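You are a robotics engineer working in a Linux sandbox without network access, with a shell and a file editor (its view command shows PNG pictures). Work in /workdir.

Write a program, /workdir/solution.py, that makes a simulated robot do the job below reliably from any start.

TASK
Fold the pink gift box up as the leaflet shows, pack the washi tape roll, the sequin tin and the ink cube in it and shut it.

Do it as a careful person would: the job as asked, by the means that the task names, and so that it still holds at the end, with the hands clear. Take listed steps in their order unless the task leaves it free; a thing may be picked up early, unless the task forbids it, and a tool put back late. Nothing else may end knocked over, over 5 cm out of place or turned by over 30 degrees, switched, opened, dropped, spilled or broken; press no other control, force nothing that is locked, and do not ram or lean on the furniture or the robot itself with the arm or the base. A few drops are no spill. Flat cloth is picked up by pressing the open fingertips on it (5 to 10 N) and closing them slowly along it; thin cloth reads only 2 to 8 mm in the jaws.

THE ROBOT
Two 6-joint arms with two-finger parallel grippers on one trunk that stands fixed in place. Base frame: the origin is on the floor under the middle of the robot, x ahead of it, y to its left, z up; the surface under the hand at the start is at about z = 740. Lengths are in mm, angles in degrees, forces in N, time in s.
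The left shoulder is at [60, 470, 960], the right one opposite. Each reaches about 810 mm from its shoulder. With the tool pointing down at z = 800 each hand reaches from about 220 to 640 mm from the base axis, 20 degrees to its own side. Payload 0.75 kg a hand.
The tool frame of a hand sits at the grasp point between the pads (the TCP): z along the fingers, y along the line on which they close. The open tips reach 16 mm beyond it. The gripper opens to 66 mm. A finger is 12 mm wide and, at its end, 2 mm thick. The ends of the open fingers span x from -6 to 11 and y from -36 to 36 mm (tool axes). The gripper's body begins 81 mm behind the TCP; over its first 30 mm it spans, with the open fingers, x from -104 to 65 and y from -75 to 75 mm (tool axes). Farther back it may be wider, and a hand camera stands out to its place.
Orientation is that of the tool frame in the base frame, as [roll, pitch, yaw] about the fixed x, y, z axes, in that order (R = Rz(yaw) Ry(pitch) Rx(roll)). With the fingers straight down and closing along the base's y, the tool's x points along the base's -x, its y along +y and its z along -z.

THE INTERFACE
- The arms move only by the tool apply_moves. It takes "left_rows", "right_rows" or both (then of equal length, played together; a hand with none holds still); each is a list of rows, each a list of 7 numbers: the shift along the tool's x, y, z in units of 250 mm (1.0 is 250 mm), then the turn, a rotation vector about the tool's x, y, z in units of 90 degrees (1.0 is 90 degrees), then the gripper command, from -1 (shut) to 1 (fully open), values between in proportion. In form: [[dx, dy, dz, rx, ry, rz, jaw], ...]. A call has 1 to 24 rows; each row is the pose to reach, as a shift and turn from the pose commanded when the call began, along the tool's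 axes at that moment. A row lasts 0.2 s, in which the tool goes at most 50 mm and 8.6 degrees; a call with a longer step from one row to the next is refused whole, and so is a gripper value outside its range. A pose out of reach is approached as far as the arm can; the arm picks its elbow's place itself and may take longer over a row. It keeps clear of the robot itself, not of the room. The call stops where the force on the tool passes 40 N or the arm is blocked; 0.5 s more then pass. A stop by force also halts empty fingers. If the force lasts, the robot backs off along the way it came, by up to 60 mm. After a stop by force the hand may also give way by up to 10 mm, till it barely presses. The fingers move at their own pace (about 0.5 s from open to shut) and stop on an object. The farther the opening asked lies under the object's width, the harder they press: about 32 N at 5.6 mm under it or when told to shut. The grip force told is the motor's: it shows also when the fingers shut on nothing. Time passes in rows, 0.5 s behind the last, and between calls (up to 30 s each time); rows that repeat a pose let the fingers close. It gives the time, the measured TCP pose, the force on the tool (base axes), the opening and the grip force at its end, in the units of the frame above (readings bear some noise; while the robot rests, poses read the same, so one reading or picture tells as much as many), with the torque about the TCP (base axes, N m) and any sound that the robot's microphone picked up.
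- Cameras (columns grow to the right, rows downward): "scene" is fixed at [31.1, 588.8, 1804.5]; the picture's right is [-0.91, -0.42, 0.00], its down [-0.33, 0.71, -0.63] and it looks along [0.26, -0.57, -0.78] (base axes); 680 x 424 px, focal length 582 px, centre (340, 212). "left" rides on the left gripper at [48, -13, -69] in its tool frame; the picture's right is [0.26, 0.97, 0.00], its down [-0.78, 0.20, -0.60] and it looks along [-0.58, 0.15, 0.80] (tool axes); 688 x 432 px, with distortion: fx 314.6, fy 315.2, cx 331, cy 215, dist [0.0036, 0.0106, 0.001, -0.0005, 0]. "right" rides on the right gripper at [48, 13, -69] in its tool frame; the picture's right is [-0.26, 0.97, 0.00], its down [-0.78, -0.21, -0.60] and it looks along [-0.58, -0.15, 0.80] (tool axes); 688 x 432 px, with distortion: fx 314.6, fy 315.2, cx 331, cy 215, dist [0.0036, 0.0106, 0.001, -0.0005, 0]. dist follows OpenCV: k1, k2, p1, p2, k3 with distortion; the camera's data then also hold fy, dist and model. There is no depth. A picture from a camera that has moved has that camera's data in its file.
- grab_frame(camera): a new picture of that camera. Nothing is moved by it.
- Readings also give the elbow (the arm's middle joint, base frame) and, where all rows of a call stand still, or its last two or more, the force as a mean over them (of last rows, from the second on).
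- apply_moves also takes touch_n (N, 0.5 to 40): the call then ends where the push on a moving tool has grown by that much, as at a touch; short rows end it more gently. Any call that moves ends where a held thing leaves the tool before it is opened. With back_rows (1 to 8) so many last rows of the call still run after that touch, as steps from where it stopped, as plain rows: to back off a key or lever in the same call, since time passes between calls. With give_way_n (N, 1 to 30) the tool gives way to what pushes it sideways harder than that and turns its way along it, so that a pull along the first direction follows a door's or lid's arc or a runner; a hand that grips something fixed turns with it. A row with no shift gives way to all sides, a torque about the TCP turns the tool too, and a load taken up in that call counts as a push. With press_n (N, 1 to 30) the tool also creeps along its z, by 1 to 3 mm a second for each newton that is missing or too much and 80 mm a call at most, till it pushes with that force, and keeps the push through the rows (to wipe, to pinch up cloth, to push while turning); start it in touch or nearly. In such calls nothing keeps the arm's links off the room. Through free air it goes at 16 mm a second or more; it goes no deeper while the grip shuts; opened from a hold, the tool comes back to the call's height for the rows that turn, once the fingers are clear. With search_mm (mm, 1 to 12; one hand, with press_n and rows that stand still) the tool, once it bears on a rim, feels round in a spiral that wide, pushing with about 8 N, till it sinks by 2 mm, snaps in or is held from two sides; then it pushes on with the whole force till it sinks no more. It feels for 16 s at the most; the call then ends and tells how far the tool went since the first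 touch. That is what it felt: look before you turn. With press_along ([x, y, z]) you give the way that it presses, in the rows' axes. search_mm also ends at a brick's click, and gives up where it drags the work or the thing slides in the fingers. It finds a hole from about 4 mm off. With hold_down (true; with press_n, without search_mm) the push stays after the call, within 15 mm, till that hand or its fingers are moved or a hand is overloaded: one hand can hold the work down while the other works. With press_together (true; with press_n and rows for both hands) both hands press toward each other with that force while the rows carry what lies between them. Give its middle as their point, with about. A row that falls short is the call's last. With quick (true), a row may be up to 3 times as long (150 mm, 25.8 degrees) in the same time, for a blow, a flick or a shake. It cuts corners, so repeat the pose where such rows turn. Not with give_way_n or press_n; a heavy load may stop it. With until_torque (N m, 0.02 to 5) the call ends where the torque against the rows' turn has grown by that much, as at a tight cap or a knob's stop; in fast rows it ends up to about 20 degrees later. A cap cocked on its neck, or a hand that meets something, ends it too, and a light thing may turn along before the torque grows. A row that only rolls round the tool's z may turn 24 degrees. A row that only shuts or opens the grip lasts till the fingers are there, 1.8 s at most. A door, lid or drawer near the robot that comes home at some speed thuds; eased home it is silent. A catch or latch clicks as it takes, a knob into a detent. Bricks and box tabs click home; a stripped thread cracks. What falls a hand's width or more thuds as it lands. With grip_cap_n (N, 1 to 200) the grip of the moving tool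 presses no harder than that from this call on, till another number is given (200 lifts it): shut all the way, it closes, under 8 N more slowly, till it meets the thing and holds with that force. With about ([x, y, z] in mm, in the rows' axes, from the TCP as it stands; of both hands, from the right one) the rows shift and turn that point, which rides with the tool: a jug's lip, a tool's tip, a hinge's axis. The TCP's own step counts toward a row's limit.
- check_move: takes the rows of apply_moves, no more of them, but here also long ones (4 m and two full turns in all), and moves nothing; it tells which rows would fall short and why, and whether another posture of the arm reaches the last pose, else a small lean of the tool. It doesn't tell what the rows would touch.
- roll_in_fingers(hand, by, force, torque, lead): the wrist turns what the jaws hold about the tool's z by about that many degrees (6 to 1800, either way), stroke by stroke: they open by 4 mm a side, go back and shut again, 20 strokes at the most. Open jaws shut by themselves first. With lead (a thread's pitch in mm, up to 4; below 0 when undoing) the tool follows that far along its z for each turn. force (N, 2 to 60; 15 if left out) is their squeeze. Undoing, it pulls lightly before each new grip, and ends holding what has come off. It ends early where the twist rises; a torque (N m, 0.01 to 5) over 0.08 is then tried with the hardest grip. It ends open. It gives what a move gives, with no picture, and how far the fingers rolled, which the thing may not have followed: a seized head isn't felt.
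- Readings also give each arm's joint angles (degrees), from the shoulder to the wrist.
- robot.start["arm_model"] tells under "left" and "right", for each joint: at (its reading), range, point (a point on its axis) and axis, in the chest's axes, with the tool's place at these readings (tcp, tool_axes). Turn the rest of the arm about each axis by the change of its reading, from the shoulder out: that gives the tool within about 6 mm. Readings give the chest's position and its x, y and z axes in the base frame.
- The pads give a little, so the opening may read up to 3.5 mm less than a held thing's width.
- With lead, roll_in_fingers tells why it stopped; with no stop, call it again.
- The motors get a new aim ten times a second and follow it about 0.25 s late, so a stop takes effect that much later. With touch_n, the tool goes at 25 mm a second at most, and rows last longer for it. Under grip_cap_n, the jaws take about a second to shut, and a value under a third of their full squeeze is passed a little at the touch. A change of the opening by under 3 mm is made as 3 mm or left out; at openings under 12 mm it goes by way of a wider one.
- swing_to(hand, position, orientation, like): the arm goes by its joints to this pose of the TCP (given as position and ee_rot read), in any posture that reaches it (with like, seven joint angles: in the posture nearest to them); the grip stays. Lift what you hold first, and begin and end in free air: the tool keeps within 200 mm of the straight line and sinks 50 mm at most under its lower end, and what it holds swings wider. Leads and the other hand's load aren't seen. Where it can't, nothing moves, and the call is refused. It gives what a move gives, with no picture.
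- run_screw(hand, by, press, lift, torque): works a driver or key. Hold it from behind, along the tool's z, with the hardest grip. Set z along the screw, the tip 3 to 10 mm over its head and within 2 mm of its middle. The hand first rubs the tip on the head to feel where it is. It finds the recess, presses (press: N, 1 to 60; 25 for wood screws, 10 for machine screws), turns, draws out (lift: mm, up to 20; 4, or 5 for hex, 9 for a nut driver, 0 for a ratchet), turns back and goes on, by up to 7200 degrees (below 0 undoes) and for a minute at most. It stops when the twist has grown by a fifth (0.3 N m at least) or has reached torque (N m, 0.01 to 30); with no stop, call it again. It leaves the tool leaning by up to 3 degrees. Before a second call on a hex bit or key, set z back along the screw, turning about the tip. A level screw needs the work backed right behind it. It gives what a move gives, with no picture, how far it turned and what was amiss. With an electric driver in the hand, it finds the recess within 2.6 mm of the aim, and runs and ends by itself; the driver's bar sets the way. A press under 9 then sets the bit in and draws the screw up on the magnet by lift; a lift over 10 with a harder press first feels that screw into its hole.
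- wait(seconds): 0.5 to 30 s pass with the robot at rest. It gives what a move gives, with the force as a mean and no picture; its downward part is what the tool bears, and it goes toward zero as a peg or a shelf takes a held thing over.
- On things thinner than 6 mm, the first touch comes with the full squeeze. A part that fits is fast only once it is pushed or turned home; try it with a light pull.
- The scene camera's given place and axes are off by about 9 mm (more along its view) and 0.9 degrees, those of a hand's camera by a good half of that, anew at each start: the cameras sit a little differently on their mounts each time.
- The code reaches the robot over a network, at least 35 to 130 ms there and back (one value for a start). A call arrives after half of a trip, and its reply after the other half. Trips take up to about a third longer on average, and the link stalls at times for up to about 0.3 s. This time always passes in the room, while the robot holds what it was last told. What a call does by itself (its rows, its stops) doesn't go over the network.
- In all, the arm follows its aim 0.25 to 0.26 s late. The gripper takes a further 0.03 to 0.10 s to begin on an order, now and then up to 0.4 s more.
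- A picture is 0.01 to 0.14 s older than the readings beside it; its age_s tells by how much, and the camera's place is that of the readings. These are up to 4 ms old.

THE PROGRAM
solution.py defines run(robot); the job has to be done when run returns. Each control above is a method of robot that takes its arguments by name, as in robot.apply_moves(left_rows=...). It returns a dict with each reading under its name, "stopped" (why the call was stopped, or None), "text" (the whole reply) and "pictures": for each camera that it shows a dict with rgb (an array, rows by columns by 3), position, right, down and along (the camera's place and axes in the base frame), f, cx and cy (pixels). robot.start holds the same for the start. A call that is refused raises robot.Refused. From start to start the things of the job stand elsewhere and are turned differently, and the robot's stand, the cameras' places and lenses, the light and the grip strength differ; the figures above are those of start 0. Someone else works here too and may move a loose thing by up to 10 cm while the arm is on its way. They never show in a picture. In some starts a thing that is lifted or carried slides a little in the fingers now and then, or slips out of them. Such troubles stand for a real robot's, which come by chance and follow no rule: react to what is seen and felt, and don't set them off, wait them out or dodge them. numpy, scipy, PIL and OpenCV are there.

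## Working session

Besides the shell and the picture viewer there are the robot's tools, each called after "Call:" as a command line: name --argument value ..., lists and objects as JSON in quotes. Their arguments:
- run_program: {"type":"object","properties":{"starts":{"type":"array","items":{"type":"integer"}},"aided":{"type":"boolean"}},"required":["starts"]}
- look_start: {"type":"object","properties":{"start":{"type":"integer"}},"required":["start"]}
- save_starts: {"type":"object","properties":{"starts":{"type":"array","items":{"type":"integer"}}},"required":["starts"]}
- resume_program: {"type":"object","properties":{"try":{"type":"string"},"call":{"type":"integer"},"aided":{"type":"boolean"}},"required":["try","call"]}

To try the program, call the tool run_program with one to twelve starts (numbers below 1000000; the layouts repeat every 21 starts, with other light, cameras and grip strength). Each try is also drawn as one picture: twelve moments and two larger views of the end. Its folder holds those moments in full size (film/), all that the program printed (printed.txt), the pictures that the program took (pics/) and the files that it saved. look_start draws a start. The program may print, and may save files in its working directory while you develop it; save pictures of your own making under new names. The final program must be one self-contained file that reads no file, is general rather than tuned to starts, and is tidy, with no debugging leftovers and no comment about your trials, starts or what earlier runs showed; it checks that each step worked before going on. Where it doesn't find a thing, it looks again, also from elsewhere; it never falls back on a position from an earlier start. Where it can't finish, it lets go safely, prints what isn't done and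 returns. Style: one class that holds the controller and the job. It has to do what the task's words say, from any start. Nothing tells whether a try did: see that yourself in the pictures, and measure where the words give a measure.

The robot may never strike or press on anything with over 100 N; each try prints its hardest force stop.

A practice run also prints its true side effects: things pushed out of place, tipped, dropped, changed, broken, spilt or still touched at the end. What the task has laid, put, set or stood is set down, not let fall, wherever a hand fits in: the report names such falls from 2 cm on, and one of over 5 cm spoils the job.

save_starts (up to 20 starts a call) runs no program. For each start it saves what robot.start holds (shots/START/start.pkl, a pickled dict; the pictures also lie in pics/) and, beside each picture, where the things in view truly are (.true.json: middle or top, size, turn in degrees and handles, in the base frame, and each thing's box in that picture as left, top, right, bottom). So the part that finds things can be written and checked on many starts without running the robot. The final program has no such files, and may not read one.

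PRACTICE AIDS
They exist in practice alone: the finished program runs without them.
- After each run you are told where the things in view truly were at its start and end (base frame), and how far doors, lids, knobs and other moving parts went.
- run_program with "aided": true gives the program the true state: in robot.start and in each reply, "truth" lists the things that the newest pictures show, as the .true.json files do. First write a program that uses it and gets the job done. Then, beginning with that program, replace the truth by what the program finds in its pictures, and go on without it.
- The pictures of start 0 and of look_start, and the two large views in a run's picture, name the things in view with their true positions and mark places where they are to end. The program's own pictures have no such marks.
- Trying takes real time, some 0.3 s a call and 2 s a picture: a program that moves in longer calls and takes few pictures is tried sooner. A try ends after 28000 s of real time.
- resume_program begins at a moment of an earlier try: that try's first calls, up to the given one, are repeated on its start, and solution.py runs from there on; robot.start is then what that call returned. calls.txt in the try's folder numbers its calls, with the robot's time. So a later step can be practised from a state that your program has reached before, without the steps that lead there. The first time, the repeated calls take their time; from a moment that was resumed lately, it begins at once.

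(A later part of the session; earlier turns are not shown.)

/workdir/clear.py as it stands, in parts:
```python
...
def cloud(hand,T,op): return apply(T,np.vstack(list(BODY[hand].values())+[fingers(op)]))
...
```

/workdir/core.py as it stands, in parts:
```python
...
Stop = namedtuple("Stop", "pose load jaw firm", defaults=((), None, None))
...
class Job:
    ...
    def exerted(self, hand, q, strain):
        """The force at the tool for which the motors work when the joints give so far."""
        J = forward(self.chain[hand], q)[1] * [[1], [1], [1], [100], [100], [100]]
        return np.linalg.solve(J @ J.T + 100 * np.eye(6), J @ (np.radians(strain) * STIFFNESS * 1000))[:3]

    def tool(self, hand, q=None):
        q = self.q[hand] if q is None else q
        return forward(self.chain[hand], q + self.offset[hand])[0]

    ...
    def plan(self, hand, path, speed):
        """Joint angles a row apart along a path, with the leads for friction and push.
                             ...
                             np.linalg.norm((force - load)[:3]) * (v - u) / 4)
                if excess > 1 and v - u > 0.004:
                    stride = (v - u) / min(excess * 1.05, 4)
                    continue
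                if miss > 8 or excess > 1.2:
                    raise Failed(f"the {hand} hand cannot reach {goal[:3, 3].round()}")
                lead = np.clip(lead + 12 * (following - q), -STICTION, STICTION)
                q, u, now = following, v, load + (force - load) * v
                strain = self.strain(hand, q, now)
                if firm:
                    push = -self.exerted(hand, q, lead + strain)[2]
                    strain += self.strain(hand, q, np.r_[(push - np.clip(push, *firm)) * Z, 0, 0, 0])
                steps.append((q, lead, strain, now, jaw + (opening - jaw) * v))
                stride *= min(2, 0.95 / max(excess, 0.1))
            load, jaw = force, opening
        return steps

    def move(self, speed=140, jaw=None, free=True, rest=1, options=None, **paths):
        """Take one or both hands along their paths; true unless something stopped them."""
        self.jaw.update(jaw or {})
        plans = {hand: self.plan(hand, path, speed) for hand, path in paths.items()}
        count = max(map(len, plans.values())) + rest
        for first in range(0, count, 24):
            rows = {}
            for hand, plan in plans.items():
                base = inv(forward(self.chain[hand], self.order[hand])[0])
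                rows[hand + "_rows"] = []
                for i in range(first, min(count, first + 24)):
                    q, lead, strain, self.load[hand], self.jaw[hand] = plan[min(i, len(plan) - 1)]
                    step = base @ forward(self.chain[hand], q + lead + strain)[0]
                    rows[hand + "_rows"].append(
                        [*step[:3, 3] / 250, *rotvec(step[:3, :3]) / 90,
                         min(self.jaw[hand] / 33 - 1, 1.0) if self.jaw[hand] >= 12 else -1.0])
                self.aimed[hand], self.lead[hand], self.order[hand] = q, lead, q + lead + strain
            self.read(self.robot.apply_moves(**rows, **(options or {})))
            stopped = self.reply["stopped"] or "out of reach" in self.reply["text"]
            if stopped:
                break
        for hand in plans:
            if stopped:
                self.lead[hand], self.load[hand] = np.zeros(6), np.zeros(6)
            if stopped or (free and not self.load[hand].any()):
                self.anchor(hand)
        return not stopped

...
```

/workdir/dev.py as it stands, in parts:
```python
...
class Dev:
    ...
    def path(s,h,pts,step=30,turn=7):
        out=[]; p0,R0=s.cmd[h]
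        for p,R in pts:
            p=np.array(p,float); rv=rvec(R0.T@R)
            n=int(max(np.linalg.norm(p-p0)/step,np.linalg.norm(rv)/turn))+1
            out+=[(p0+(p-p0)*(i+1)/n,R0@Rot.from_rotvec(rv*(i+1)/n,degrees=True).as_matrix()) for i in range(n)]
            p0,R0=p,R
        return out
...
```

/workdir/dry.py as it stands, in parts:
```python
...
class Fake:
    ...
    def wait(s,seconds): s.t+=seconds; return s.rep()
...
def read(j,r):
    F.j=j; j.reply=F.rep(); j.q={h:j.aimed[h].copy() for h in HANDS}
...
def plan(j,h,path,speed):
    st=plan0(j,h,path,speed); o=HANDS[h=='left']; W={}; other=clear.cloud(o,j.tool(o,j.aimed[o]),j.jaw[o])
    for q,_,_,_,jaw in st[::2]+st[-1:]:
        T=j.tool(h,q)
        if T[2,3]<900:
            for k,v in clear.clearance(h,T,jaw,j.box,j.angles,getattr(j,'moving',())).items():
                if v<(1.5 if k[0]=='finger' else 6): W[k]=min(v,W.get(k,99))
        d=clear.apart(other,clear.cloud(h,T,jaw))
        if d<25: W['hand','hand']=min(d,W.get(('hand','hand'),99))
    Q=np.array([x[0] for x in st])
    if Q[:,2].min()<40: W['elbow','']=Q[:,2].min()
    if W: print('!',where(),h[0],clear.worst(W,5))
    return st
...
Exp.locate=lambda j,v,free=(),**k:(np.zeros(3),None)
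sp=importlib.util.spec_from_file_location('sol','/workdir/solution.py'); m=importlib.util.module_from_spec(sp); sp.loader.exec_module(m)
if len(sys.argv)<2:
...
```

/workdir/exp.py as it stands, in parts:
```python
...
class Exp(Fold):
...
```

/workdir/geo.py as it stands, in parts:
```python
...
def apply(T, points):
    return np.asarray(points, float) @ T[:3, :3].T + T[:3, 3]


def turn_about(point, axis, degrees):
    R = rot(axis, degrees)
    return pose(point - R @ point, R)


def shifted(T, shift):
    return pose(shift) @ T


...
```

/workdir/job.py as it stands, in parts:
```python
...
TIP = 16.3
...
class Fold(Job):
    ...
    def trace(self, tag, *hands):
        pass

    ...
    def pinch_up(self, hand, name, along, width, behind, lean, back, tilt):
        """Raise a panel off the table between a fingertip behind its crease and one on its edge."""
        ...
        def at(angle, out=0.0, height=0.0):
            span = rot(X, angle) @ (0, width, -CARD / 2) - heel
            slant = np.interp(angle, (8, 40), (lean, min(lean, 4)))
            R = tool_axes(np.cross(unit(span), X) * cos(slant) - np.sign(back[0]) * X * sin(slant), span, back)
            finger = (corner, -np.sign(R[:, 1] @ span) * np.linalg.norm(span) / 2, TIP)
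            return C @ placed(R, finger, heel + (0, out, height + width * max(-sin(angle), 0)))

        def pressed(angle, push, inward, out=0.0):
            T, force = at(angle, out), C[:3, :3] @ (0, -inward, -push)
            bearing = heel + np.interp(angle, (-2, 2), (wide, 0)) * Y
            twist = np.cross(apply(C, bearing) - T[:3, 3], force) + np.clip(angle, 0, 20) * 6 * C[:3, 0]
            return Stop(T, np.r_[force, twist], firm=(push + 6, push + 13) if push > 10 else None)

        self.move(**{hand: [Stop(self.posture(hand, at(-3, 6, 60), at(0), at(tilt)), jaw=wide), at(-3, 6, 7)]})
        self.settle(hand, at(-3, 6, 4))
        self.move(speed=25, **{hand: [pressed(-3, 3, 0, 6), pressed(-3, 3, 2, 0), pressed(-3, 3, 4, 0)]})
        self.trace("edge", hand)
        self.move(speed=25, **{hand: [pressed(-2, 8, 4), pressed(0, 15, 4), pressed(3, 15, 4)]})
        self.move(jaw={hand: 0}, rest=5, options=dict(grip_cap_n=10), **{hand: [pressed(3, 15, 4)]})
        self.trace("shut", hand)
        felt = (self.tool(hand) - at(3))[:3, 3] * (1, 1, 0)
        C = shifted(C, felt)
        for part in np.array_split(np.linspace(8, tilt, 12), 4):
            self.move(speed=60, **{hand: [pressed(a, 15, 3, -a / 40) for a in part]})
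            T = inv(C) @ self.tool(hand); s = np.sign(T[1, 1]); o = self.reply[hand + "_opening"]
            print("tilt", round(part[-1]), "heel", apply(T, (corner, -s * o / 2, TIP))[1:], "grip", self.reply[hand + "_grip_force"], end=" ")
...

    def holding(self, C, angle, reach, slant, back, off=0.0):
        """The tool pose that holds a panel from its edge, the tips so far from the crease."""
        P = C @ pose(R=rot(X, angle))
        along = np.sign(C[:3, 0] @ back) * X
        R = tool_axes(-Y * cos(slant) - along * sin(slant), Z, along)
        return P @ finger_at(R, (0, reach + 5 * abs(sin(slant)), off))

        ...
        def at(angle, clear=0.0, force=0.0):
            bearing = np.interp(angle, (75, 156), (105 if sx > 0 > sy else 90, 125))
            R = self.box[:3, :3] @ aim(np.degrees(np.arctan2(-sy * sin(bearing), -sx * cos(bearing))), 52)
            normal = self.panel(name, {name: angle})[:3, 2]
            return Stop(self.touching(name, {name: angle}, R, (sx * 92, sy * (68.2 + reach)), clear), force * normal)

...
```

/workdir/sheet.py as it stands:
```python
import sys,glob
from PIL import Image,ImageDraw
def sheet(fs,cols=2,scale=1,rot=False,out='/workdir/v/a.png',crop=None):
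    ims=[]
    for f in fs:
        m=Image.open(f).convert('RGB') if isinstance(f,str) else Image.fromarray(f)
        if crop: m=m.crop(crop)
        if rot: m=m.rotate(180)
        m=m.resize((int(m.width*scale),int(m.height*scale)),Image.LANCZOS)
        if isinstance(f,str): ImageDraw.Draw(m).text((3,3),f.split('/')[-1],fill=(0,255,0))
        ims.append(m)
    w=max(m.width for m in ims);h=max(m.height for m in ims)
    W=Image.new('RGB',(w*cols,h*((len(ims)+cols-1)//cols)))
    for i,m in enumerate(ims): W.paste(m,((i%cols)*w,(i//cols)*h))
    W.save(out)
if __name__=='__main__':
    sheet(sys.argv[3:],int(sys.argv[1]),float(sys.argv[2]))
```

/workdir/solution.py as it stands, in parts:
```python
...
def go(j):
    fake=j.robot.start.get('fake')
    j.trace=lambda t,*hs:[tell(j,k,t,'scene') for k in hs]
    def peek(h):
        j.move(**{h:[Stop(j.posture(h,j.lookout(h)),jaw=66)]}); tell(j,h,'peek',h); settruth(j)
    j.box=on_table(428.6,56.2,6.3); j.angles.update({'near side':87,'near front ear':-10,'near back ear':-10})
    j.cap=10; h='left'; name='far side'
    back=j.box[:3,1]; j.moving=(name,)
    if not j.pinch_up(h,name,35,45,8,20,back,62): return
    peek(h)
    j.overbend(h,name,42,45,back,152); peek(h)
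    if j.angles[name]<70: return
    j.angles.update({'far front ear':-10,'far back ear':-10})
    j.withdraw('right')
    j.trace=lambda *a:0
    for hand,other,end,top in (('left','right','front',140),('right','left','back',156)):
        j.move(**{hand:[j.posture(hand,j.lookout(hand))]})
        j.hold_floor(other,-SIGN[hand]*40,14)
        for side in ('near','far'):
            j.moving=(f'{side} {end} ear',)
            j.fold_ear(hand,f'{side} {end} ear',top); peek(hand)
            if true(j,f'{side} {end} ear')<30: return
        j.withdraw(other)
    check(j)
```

Call:
resume_program --try "037_start3" --call 72 --aided true

```text
start 3: the program ran to its end; ended at 164 s after 19 calls; force stops 0; side effects: gift box lid is still touched; picture: runs/041_start3/film.png
truly, at the start (base frame, mm): pink gift box middle [416.0, 35.0, 741.0], turned 179.0 degrees; washi tape roll middle [380.0, -333.0, 750.0], turned -89.0 degrees; pink gift box inside top [416.0, 33.0, 743.0], turned 179.0 degrees; sequin tin middle [453.0, -317.0, 750.0], turned -84.0 degrees; ink cube middle [537.0, -336.0, 750.0], turned -82.0 degrees; pink gift box right side middle [312.0, 37.0, 741.0], turned to 0.0 degrees (shut 90.0, open 0.0); price board middle [409.0, -487.0, 777.0], turned -90.0 degrees; ball nut middle [329.0, -455.0, 752.0], turned -90.0 degrees; pink gift box right front ear middle [314.0, 134.0, 741.0], turned to -0.0 degrees (shut 90.0, open 0.0); pink gift box lid flap middle [411.0, -233.0, 741.0], turned to 0.0 degrees (shut 90.0, open 0.0); pink gift box front wall middle [418.0, 129.0, 741.0], turned to -0.0 degrees (shut 90.0, open 0.0); pink gift box right back ear middle [310.0, -57.0, 741.0], turned to 0.0 degrees (shut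 90.0, open 0.0); header sign middle [489.0, -487.0, 779.0], turned -90.0 degrees; pink gift box wall top middle [419.0, 155.0, 741.0], turned to -0.0 degrees (shut 90.0, open 0.0); pink gift box back wall middle [414.0, -59.0, 741.0], turned to -0.0 degrees (shut 90.0, open 0.0); stand post middle [574.0, -452.0, 835.0], turned -90.0 degrees
truly, at the end (base frame, mm): pink gift box middle [418.0, 60.0, 742.0], turned -173.0 degrees; washi tape roll middle [380.0, -333.0, 750.0], turned -89.0 degrees; pink gift box inside top [418.0, 59.0, 743.0], turned -173.0 degrees; sequin tin middle [453.0, -317.0, 750.0], turned -84.0 degrees; ink cube middle [537.0, -336.0, 750.0], turned -82.0 degrees; pink gift box lid middle [442.0, -122.0, 741.0], turned to 0.1 degrees (shut 90.0, open 0.0); pink gift box lid flap middle [453.0, -205.0, 742.0], turned to 0.3 degrees (shut 90.0, open 0.0); pink gift box back wall middle [430.0, -33.0, 741.0], turned to -0.1 degrees (shut 90.0, open 0.0); pink gift box right lid wing middle [349.0, -136.0, 742.0], turned to 0.6 degrees (shut 90.0, open 0.0); pink gift box left side middle [521.0, 74.0, 742.0], turned to 0.1 degrees (shut 90.0, open 0.0); pink gift box left lid wing middle [535.0, -112.0, 742.0], turned to 0.2 degrees (shut 90.0, open 0.0); pink gift box left front ear middle [509.0, 170.0, 742.0], turned to 0.2 degrees (shut 90.0, open 0.0); pink gift box right back ear middle [344.0, -44.0, 764.0], turned to -10.5 degrees (shut 90.0, open 0.0); pink gift box left back ear middle [533.0, -19.0, 742.0], turned to 0.1 degrees (shut 90.0, open 0.0); pink gift box front wall middle [406.0, 154.0, 742.0], turned to 0.4 degrees (shut 90.0, open 0.0); pink gift box wall top middle [402.0, 179.0, 742.0], turned to 0.3 degrees (shut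 90.0, open 0.0)
truly, parts that move: pink gift box right side turns from 90 (shut) to 0 (open) degrees: 0 at the start, 0 to 0 on the way, 0 at the end; pink gift box right front ear turns from 90 (shut) to 0 (open) degrees: -0 at the start, -10.3 to -0 on the way, -10.3 at the end; pink gift box lid flap turns from 90 (shut) to 0 (open) degrees: 0 at the start, 0 to 0.3 on the way, 0.3 at the end; pink gift box front wall turns from 90 (shut) to 0 (open) degrees: -0 at the start, -0 to 0.4 on the way, 0.4 at the end; pink gift box right back ear turns from 90 (shut) to 0 (open) degrees: 0 at the start, -10.5 to 0 on the way, -10.5 at the end; pink gift box wall top turns from 90 (shut) to 0 (open) degrees: -0 at the start, -0 to 0.3 on the way, 0.3 at the end; pink gift box back wall turns from 90 (shut) to 0 (open) degrees: -0 at the start, -0.1 to -0 on the way, -0.1 at the end; pink gift box lid turns from 90 (shut) to 0 (open) degrees: 0.1 at the start, 0 to 0.1 on the way, 0.1 at the end
#79 edge l tip [99, 34, 5] F [7, -2, -1] op 53.2 | nBE=-10 box(421, 60, 7, 0)
#82 shut l tip [97, 38, 4] F [8, -4, 24] op 52.1 | fS=2 box(419, 60, 7, 0)
tilt 18 heel [-11.5   1.6] grip 9.0 #84 up l tip [92, 41, 9] F [15, -12, 21] op 50.7 | fS=14 box(415, 61, 8, 0)
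tilt 33 heel [-10.6   1.1] grip 15.2 #86 up l tip [68, 40, 3] F [-1, 1, 22] op 0.0 | fS=0 box(416, 61, 8, 0)
tilt 47 heel [-8.   1.3] grip 15.4 #88 up l tip [71, 38, 3] F [3, -3, 18] op 0.0 |  box(418, 60, 7, 0)
tilt 62 heel [-8.5  1.2] grip 16.5 #90 up l tip [70, 38, 3] F [2, -3, 10] op 0.0 |
```

```bash
cd /workdir && python - <<'E'
s=open('/workdir/job.py').read()
a=s.index('''        self.move(speed=25, **{hand: [pressed(-2, 8, 4)'''); b=s.index("    def holding(")
s=s[:a]+'''        self.move(speed=25, **{hand: [pressed(-3, 16, 4), pressed(0, 16, 4), pressed(2, 16, 4)]})
        self.move(jaw={hand: 0}, rest=5, options=dict(grip_cap_n=14), **{hand: [pressed(2, 16, 4)]})
        self.trace("shut", hand)
        C = shifted(C, (self.tool(hand) - at(2))[:3, 3] * (1, 1, 0))
        for squeeze, angles in ((14, np.linspace(6, 32, 6)), (9, np.linspace(38, tilt, 5))):
            self.move(speed=80, options=dict(grip_cap_n=squeeze), **{hand: [pressed(a, 16, 1.5, -a / 40) for a in angles]})
            T = inv(C) @ self.tool(hand); s = np.sign(T[1, 1]); o = self.reply[hand + "_opening"]
            print("tilt", round(angles[-1]), "heel", apply(T, (corner, -s * o / 2, TIP))[1:], "grip", self.reply[hand + "_grip_force"], end=" ")
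            self.trace("up", hand)
            held = self.reply[hand + "_opening"] > width - 10
            if not held:
                self.move(**{hand: [self.tool(hand), shifted(self.tool(hand), 70 * Z)]})
                return False
        self.read(self.robot.wait(seconds=4))
        self.move(speed=90, **{hand: [pressed(a, 10, 1, -1) for a in np.linspace(tilt, rest + 4, 4)]})
        self.move(speed=90, **{hand: [Stop(at(rest, 0, 2), jaw=wide + 12), at(rest - 8, 0, 65)]})
        self.angles[name] = rest
        return True

'''+s[b:]
s=s.replace("np.interp(angle, (8, 40), (lean, min(lean, 4)))","np.interp(angle, (22, 48), (lean, min(lean, 4)))")
s=s.replace("firm=(push + 6, push + 13) if push > 10 else None","firm=(push + 6, push + 12) if push > 10 else None")
open('/workdir/job.py','w').write(s)
s=open('/workdir/solution.py').read()
s=s.replace("""    if not j.pinch_up(h,name,35,45,8,20,back,62): return
    peek(h)
""","""    for k in range(3):
        ok=j.pinch_up(h,name,35,45,7,20,back,62); peek(h)
        if ok: break
    else: return
""")
open('/workdir/solution.py','w').write(s)
E
python dry.py
```

```text
ROW TOO LONG left 53.707919756482895 6.69174350099918
! far side slant 38 [  22.3   62.2   46.6 -135.2  -72.2  111.9]
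dry ok 161
```

```bash
cd /workdir && python - <<'E'
s=open('core.py').read()
old=s[s.index("                strain = self.strain(hand, q, now)\n"):s.index("                stride *= min(2")]
s=s.replace(old,"""                if firm:
                    push = -self.exerted(hand, q, lead + self.strain(hand, q, now))[2]
                    now[2] += push - np.clip(push, *firm)
                last = steps[-1][2] if steps else self.load[hand]
                for share in np.linspace(0, 1, int(abs(now[2] - last[2]) / 6) + 2)[1:]:
                    steps.append((q, lead, last + (now - last) * share, jaw + (opening - jaw) * v))
""")
s=s.replace("""                    q, lead, strain, self.load[hand], self.jaw[hand] = plan[min(i, len(plan) - 1)]
""","""                    q, lead, self.load[hand], self.jaw[hand] = plan[min(i, len(plan) - 1)]
                    strain = self.strain(hand, q, self.load[hand])
""")
s=s.replace("            load, jaw = force, opening\n","            load, jaw = steps[-1][2], opening\n")
open('core.py','w').write(s)
s=open('dry.py').read()
s=s.replace("for q,_,_,_,jaw in","for q,_,_,jaw in")
open('dry.py','w').write(s)
E
python dry.py
```

```text
! far side slant 38 [  22.3   62.2   46.6 -135.2  -72.2  111.9]
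dry ok 167
```

```bash
cd /workdir && sed -i 's/            load, jaw = steps\[-1\]\[2\], opening/            load, jaw = force, opening/' core.py && python dry.py
```

```text
! far side slant 38 [  22.3   62.2   46.6 -135.2  -72.2  111.9]
dry ok 163
```

Call:
resume_program --try "037_start3" --call 72 --aided true

```text
start 3: the program ran to its end; ended at 286 s after 83 calls; force stops 0; side effects: gift box is still touched; picture: runs/042_start3/film.png
truly, at the start (base frame, mm): pink gift box middle [416.0, 35.0, 741.0], turned 179.0 degrees; washi tape roll middle [380.0, -333.0, 750.0], turned -89.0 degrees; pink gift box inside top [416.0, 33.0, 743.0], turned 179.0 degrees; sequin tin middle [453.0, -317.0, 750.0], turned -84.0 degrees; ink cube middle [537.0, -336.0, 750.0], turned -82.0 degrees; pink gift box right side middle [312.0, 37.0, 741.0], turned to 0.0 degrees (shut 90.0, open 0.0); price board middle [409.0, -487.0, 777.0], turned -90.0 degrees; ball nut middle [329.0, -455.0, 752.0], turned -90.0 degrees; pink gift box right front ear middle [314.0, 134.0, 741.0], turned to -0.0 degrees (shut 90.0, open 0.0); pink gift box lid flap middle [411.0, -233.0, 741.0], turned to 0.0 degrees (shut 90.0, open 0.0); pink gift box front wall middle [418.0, 129.0, 741.0], turned to -0.0 degrees (shut 90.0, open 0.0); pink gift box right back ear middle [310.0, -57.0, 741.0], turned to 0.0 degrees (shut 90.0, open 0.0); header sign middle [489.0, -487.0, 779.0], turned -90.0 degrees; pink gift box wall top middle [419.0, 155.0, 741.0], turned to -0.0 degrees (shut 90.0, open 0.0); pink gift box back wall middle [414.0, -59.0, 741.0], turned to -0.0 degrees (shut 90.0, open 0.0); stand post middle [574.0, -452.0, 835.0], turned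 -90.0 degrees
truly, at the end (base frame, mm): pink gift box middle [395.0, 62.0, 741.0], turned -166.0 degrees; washi tape roll middle [380.0, -333.0, 750.0], turned -89.0 degrees; pink gift box inside top [395.0, 60.0, 743.0], turned -166.0 degrees; sequin tin middle [453.0, -317.0, 750.0], turned -84.0 degrees; ink cube middle [537.0, -336.0, 750.0], turned -82.0 degrees; pink gift box back wall middle [417.0, -30.0, 741.0], turned to 0.1 degrees (shut 90.0, open 0.0); pink gift box right side middle [315.0, 42.0, 764.0], turned to 86.9 degrees (shut 90.0, open 0.0); pink gift box right back ear middle [332.0, -49.0, 764.0], turned to -10.4 degrees (shut 90.0, open 0.0); pink gift box left back ear middle [500.0, -9.0, 764.0], turned to -3.4 degrees (shut 90.0, open 0.0); pink gift box left side middle [476.0, 82.0, 764.0], turned to 85.2 degrees (shut 90.0, open 0.0); pink gift box lid middle [439.0, -116.0, 742.0], turned to -0.1 degrees (shut 90.0, open 0.0); pink gift box front wall middle [373.0, 154.0, 742.0], turned to 0.3 degrees (shut 90.0, open 0.0); pink gift box right front ear middle [287.0, 135.0, 764.0], turned to -10.1 degrees (shut 90.0, open 0.0); pink gift box right lid wing middle [348.0, -141.0, 742.0], turned to 0.5 degrees (shut 90.0, open 0.0); pink gift box left lid wing middle [530.0, -96.0, 742.0], turned to 0.3 degrees (shut 90.0, open 0.0); pink gift box wall top middle [366.0, 179.0, 742.0], turned to 0.2 degrees (shut 90.0, open 0.0)
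truly, parts that move: pink gift box right side turns from 90 (shut) to 0 (open) degrees: 0 at the start, 0 to 86.9 on the way, 86.9 at the end; pink gift box right front ear turns from 90 (shut) to 0 (open) degrees: -0 at the start, -10.3 to -0 on the way, -10.1 at the end; pink gift box lid flap turns from 90 (shut) to 0 (open) degrees: 0 at the start, 0 to 0.3 on the way, 0.3 at the end; pink gift box front wall turns from 90 (shut) to 0 (open) degrees: -0 at the start, -0 to 0.5 on the way, 0.3 at the end; pink gift box right back ear turns from 90 (shut) to 0 (open) degrees: 0 at the start, -10.5 to 0 on the way, -10.4 at the end; pink gift box wall top turns from 90 (shut) to 0 (open) degrees: -0 at the start, -0 to 0.3 on the way, 0.2 at the end; pink gift box back wall turns from 90 (shut) to 0 (open) degrees: -0 at the start, -0.1 to 0.1 on the way, 0.1 at the end; pink gift box lid turns from 90 (shut) to 0 (open) degrees: 0.1 at the start, -0.1 to 0.1 on the way, -0.1 at the end
, 0)
#124 turned l tip [63, 44, 19] F [0, 1, 7] op 2.8 | fS=130 box(397, 62, 13, 0)
#126 pressed l tip [50, 44, 15] F [-1, 4, 14] op 22.7 | fS=139 fFE=-4 fBE=-4 box(396, 62, 13, 0)
#131 top l tip [51, 43, 13] F [-1, 9, 19] op 22.7 | fS=142 fFE=-12 fBE=-12
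#135 peek l tip [-72, 126, 161] F [4, -5, 0] op 65.0 | fBE=-4 box(395, 62, 14, 0)
STOP 140 None ["left hand out of reach, approached as far as the arm can: row 10 (row 10: the arm would meet the robot's body; short by 10.0 mm and 0.0 degrees)"]
STOP 141 None ["left hand out of reach, approached as far as the arm can: row 1 (row 1: the arm would meet the robot's body; short by 14.0 mm and 0.0 degrees)"]
STOP 142 None ["left hand out of reach, approached as far as the arm can: row 1 (row 1: the arm would meet the robot's body; short by 14.0 mm and 0.0 degrees)"]
STOP 143 None ["left hand out of reach, approached as far as the arm can: row 1 (row 1: the arm would meet the robot's body; short by 14.0 mm and 0.0 degrees)"]
STOP 144 None ["left hand out of reach, approached as far as the arm can: row 1 (row 1: the arm would meet the robot's body; short by 14.0 mm and 0.0 degrees)"]
STOP 145 None ["left hand out of reach, approached as far as the arm can: row 1 (row 1: the arm would meet the robot's body; short by 16.0 mm and 0.0 degrees)"]
STOP 146 None ["left hand out of reach, approached as far as the arm can: row 1 (row 1: the arm would meet the robot's body; short by 16.0 mm and 1.0 degrees)"]
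STOP 147 None ["left hand out of reach, approached as far as the arm can: row 1 (row 1: the arm would meet the robot's body; short by 16.0 mm and 1.0 degrees)"]
STOP 148 None ["left hand out of reach, approached as far as the arm can: row 1 (row 1: the arm would meet the robot's body; short by 14.0 mm and 2.0 degrees)"]
STOP 149 None ["left hand out of reach, approached as far as the arm can: row 1 (row 1: the arm would meet the robot's body; short by 14.0 mm and 2.0 degrees)"]
STOP 150 None ["left hand out of reach, approached as far as the arm can: row 1 (row 1: the arm would meet the robot's body; short by 14.0 mm and 2.0 degrees)"]
STOP 151 None ["left hand out of reach, approached as far as the arm can: row 1 (row 1: the arm would meet the robot's body; short by 14.0 mm and 2.0 degrees)"]
STOP 153 None ["left hand out of reach, approached as far as the arm can: row 1 (row 1: the arm would meet the robot's body; short by 19.0 mm and 3.0 degrees)"]
#155 peek l tip [-74, 128, 154] F [0, 0, -4] op 66.1 | nS=87 fS=85
```

```bash
cd /workdir && head -14 runs/042_start3/printed.txt | cut -c1-220
```

```text
#79 edge l tip [100, 34, 5] F [9, -3, -1] op 53.2 | nBE=-10 box(422, 60, 6, 0)
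#82 shut l tip [97, 40, 3] F [8, -3, 27] op 51.2 |  box(419, 60, 7, 0)
tilt 32 heel [-10.3   1.1] grip 13.4 #84 up l tip [68, 42, 3] F [-1, -4, 21] op 0.0 |  box(416, 61, 8, 0)
#87 peek l tip [-72, 127, 161] F [4, -6, -2] op 66.1 | nFE=-10
#92 edge l tip [98, 31, 5] F [12, -6, -2] op 52.1 |  box(413, 61, 9, 0)
#95 shut l tip [96, 39, 3] F [5, -1, 27] op 50.4 |  box(411, 61, 9, 0)
tilt 32 heel [-10.2   1.5] grip 2.6 #97 up l tip [67, 42, 4] F [-4, -1, 21] op 0.0 | fS=4 box(407, 62, 10, 0)
#100 peek l tip [-73, 125, 160] F [3, -5, -1] op 66.1 | 
#107 edge l tip [100, 34, 5] F [11, -7, -2] op 52.1 | 
#110 shut l tip [99, 37, 3] F [11, -8, 25] op 51.2 |  box(405, 62, 11, 0)
tilt 32 heel [-11.6   1.9] grip 10.4 #112 up l tip [90, 41, 14] F [3, -2, 22] op 49.0 | fS=31 box(400, 62, 12, 0)
tilt 62 heel [-4.9  2.6] grip 7.6 #114 up l tip [88, 40, 20] F [2, 2, 22] op 41.7 | fS=54
#119 peek l tip [-71, 127, 162] F [3, -5, -2] op 64.4 | 
! far side slant 17 [ 27.3  61.7  41.5  26.9  85.6 -52.5]
```

```bash
cd /workdir
cat tab2.py top.py; python tab2.py 2>&1 | tail -22
```

```text
import json,numpy as np,collections
acc=collections.defaultdict(lambda:collections.defaultdict(list))
for i in range(20):
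    T={}
    for c in ['scene','left','right']:
        d=json.load(open(f'shots/{i}/pics/000_{c}.true.json'))
        for t in d['things']: T[t['name']]=t
    b=T['pink gift box']; c=np.array(b['centre']); a=np.radians(b['yaw']-180)
    if 'pink gift box lid' in T:
        v=np.array(T['pink gift box lid']['centre'])-c; a=np.arctan2(v[1],v[0])+np.pi/2
    R=np.array([[np.cos(a),-np.sin(a),0],[np.sin(a),np.cos(a),0],[0,0,1]])
    for n,t in T.items():
        if n.startswith('pink gift box ') and 'axis' in t:
            acc[n]['c'].append(R.T@(np.array(t['centre'])-c)); acc[n]['p'].append(R.T@(np.array(t['pivot'])-c)); acc[n]['a'].append(R.T@np.array(t['axis']))
            if 'handles' in t: acc[n]['h'].append(R.T@(np.array(t['handles'][0])-c))
            acc[n]['so'].append(t['shut_open'])
np.set_printoptions(precision=1,suppress=True)
for n in sorted(acc): print(n[14:],len(acc[n]['c']),{k:np.mean(v,0) for k,v in acc[n].items()})
from exp import *
import json
from PIL import Image,ImageDraw
ims=[]
for i in range(20):
    S=pickle.load(open(f'shots/{i}/start.pkl','rb'))
    T={}
    for c in ['scene','left','right']:
        for t in json.load(open(f'shots/{i}/pics/000_{c}.true.json'))['things']: T[t['name']]=t
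    p=S['pictures']['scene']; cam=pose(p['position'],np.transpose([p['right'],p['down'],p['along']]))
    L=[table_view(p,cam,p['rgb'][...,k].astype(float),0,3.0,(120,-480),(680,900))[0] for k in range(3)]
    im=Image.fromarray(np.uint8(np.nan_to_num(np.dstack(L)))[::-1,::-1]); d=ImageDraw.Draw(im)
    for x in (200,400,600): d.line([0,(800-x)/3,300,(800-x)/3],fill=(0,0,255))
    for y in (-200,0,200): d.line([(420-y)/3,0,(420-y)/3,230],fill=(0,0,255))
    b=T['pink gift box']; d.text((2,2),f"{i} {b['centre'][:2]} {(b['yaw'])%360-180}",fill=(255,0,0))
    ims.append(np.array(im))
import sheet; sheet.sheet(ims,5)
back wall 16 {'c': array([ -0.2, -94.3,   0. ]), 'p': array([  0.1, -71.7,   0. ]), 'a': array([-1., -0.,  0.]), 'so': array([90.,  0.])}
front wall 14 {'c': array([ 0.1, 94.3,  0. ]), 'p': array([ 0. , 71.5,  0. ]), 'a': array([1., 0., 0.]), 'so': array([90.,  0.])}
inner wall 6 {'c': array([  0.2, 145.6,   0. ]), 'p': array([  0.2, 123.3,   0. ]), 'a': array([1., 0., 0.]), 'h': array([ -0., 160.,   0.]), 'so': array([90.,  0.])}
left back ear 3 {'c': array([103.6, -93.3,   0. ]), 'p': array([104.9, -67.8,   0. ]), 'a': array([-1., -0.,  0.]), 'h': array([  94.7, -112.6,    0. ]), 'so': array([90.,  0.])}
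left front ear 1 {'c': array([103.5,  97.2,   0. ]), 'p': array([104. ,  68.3,   0. ]), 'a': array([1., 0., 0.]), 'h': array([ 94.4, 119.8,   0. ]), 'so': array([90.,  0.])}
left lid wing 3 {'c': array([  93.6, -186.2,    0. ]), 'p': array([  77.1, -183.1,    0. ]), 'a': array([-0., -1.,  0.]), 'h': array([ 105.6, -196.4,    0. ]), 'so': array([90.,  0.])}
left side 5 {'c': array([104.1,   0.2,   0. ]), 'p': array([81.3,  0.2,  0. ]), 'a': array([ 0., -1.,  0.]), 'so': array([90.,  0.])}
lid 9 {'c': array([   0. , -183.3,    0. ]), 'p': array([  -0.1, -116.6,    0. ]), 'a': array([-1.,  0.,  0.]), 'so': array([90.,  0.])}
lid flap 12 {'c': array([  -0.2, -267.9,    0. ]), 'p': array([  -0.1, -249.8,    0. ]), 'a': array([-1.,  0.,  0.]), 'h': array([  -0.1, -278.9,    0. ]), 'so': array([90.,  0.])}
right back ear 18 {'c': array([-104. ,  -93.6,    0. ]), 'p': array([-104.8,  -68.2,    0. ]), 'a': array([-1., -0.,  0.]), 'h': array([-100. , -112.6,    0. ]), 'so': array([90.,  0.])}
right front ear 19 {'c': array([-103.9,   96.8,    0. ]), 'p': array([-104.7,   68.1,    0. ]), 'a': array([1., 0., 0.]), 'h': array([-99.7, 119. ,   0. ]), 'so': array([90.,  0.])}
right lid wing 13 {'c': array([ -94.1, -186.3,    0. ]), 'p': array([ -77.1, -183.6,    0. ]), 'a': array([-0.,  1.,  0.]), 'h': array([-106. , -196.3,    0. ]), 'so': array([90.,  0.])}
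right side 20 {'c': array([-104.1,   -0. ,    0. ]), 'p': array([-81.5,  -0.1,   0. ]), 'a': array([-0.,  1.,  0.]), 'so': array([90.,  0.])}
wall top 8 {'c': array([ -0. , 120.1,   0. ]), 'p': array([ -0.1, 116.8,   0. ]), 'a': array([1., 0., 0.]), 'so': array([90.,  0.])}
```

```bash
cd /workdir && python top.py
```

```text
(no output)
```

View /workdir/v/a.png

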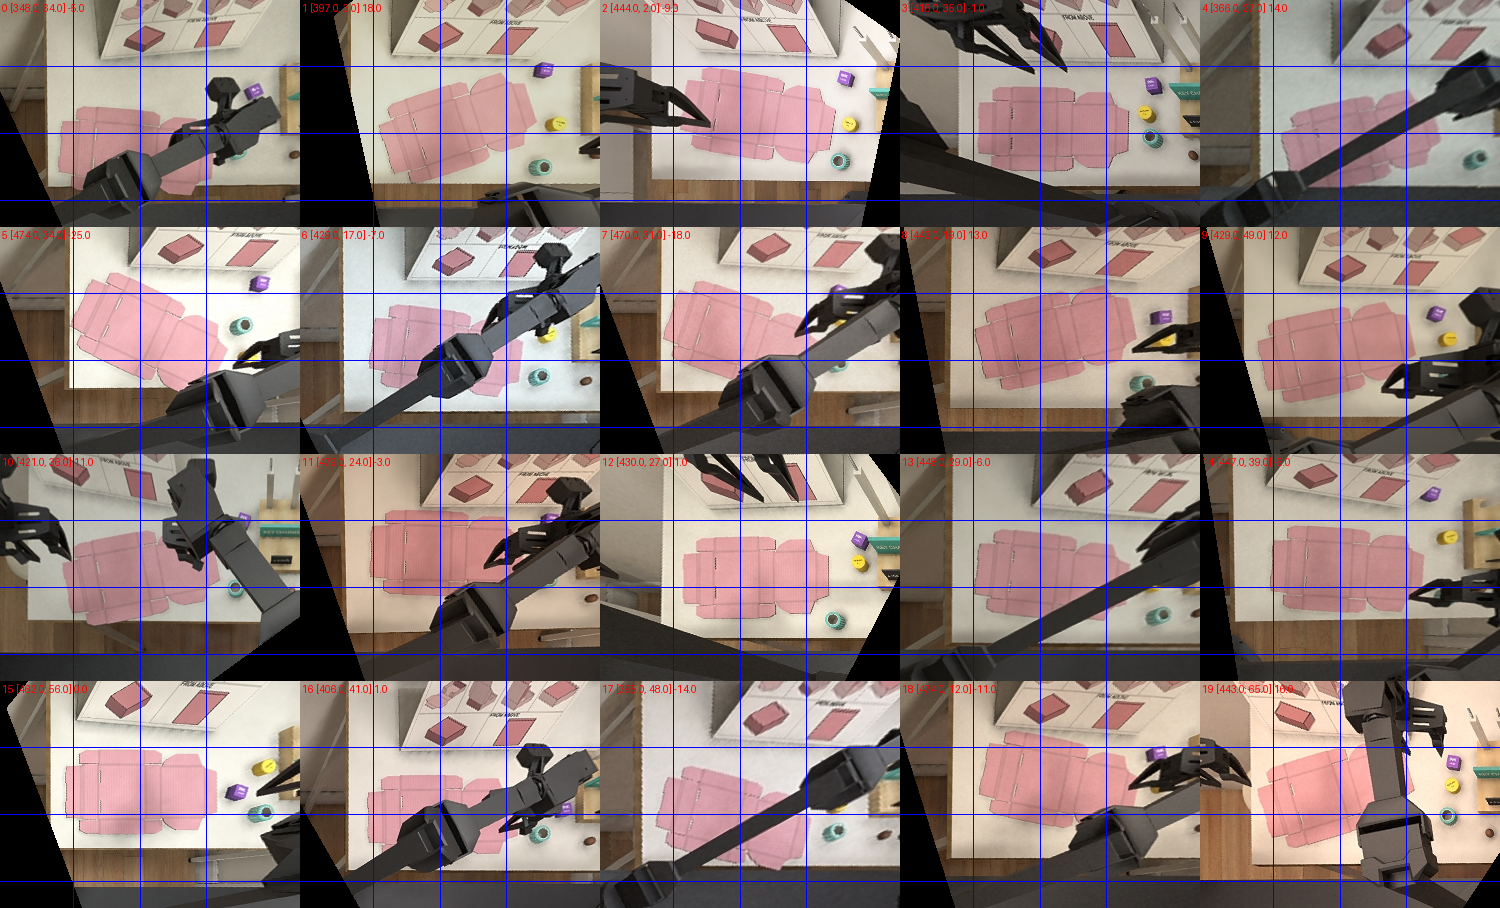

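```bash
cd /workdir && cat >> clear.py <<'E'
def platform(hand,T,op,xp=200,zp=825):
    P=cloud(hand,T,op); return np.hypot(np.maximum(P[:,0]-xp,0),np.maximum(P[:,2]-zp,0)).min()
E
cat > /tmp/p2.py <<'E'
import sys; sys.path.insert(0,'/workdir')
from exp import *
import clear
S=pickle.load(open(glob.glob('/workdir/runs/042*/states.pkl')[0],'rb'))
for n in range(139,154):
    if n not in S: continue
    st=pickle.loads(S[n]); j=Exp.__new__(Exp); j.__dict__.update(st); h='left'
    T=j.tool(h,j.aimed[h]); P=clear.cloud(h,T,0); k=P[:,0].argmin()
    pts=[]; A=np.eye(4); ch=j.chain[h]
    for point,axis,angle in zip(ch['points'],ch['axes'],j.aimed[h]-ch['at']):
        pts.append(apply(A,point)); A=A@turn_about(point,axis,angle)
    print(n,T[:3,3],T[:3,2].round(2).tolist(),j.aimed[h],'minx',P[k],'plat',round(clear.platform(h,T,0)),'elbow',pts[2],'wrist',pts[4])
E
python /tmp/p2.py | awk 'NR<=3||NR>=12'; grep -rn "check_move" runs/*/solution.py | head -3
```

```text
139 [298.3 165.8 910.2] [0.25, -0.27, -0.93] [ 52.6   0.2 123.   -3.5  37.6   6.8] minx [ 192.8  237.2 1140.8] plat 117 elbow [  96.8  422.1 1259.9] wrist [ 249.2  222.4 1095.8]
140 [246.1 200.9 807. ] [0.18, -0.77, -0.62] [ 37.6  17.6 154.7 -43.3 -43.9   6.4] minx [164.7 410.8 943.8] plat 0 elbow [ 176.8  380.2 1228.1] wrist [208.7 355.5 930.8]
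141 [246.4 200.4 806.8] [0.19, -0.77, -0.62] [ 37.8  17.6 154.7 -42.8 -43.9   6.3] minx [164.2 410.1 943.6] plat 0 elbow [ 176.7  379.6 1227.9] wrist [208.4 354.9 930.6]
150 [247.4 199.4 807.4] [0.19, -0.77, -0.61] [ 37.8  17.6 154.5 -42.9 -43.9   6.4] minx [165.1 409.5 943.4] plat 0 elbow [ 176.8  379.6 1227.9] wrist [209.3 354.3 930.7]
151 [247.4 199.4 807.4] [0.19, -0.77, -0.61] [ 37.8  17.6 154.5 -42.8 -43.9   6.3] minx [165.  409.5 943.3] plat 0 elbow [ 176.8  379.6 1227.9] wrist [209.3 354.3 930.7]
152 [247.4 199.4 807.4] [0.19, -0.77, -0.61] [ 37.8  17.6 154.5 -42.8 -43.9   6.3] minx [165.  409.5 943.3] plat 0 elbow [ 176.8  379.6 1227.9] wrist [209.3 354.3 930.7]
153 [248.  198.8 807.4] [0.19, -0.77, -0.61] [ 37.8  17.8 154.3 -42.8 -44.    6.3] minx [165.6 409.2 942.9] plat 0 elbow [ 177.2  379.3 1227.6] wrist [209.8 353.9 930.4]
runs/003_start1/solution.py:13:        c=robot.check_move(**{h+'_rows':rows}); print('CHECK',c['text'][:300], [k for k in c])
runs/014_start3/solution.py:7:        r=robot.check_move(**{h+'_rows':[[*st[:3,3]/250,*rotvec(st[:3,:3])/90,1]]})
```

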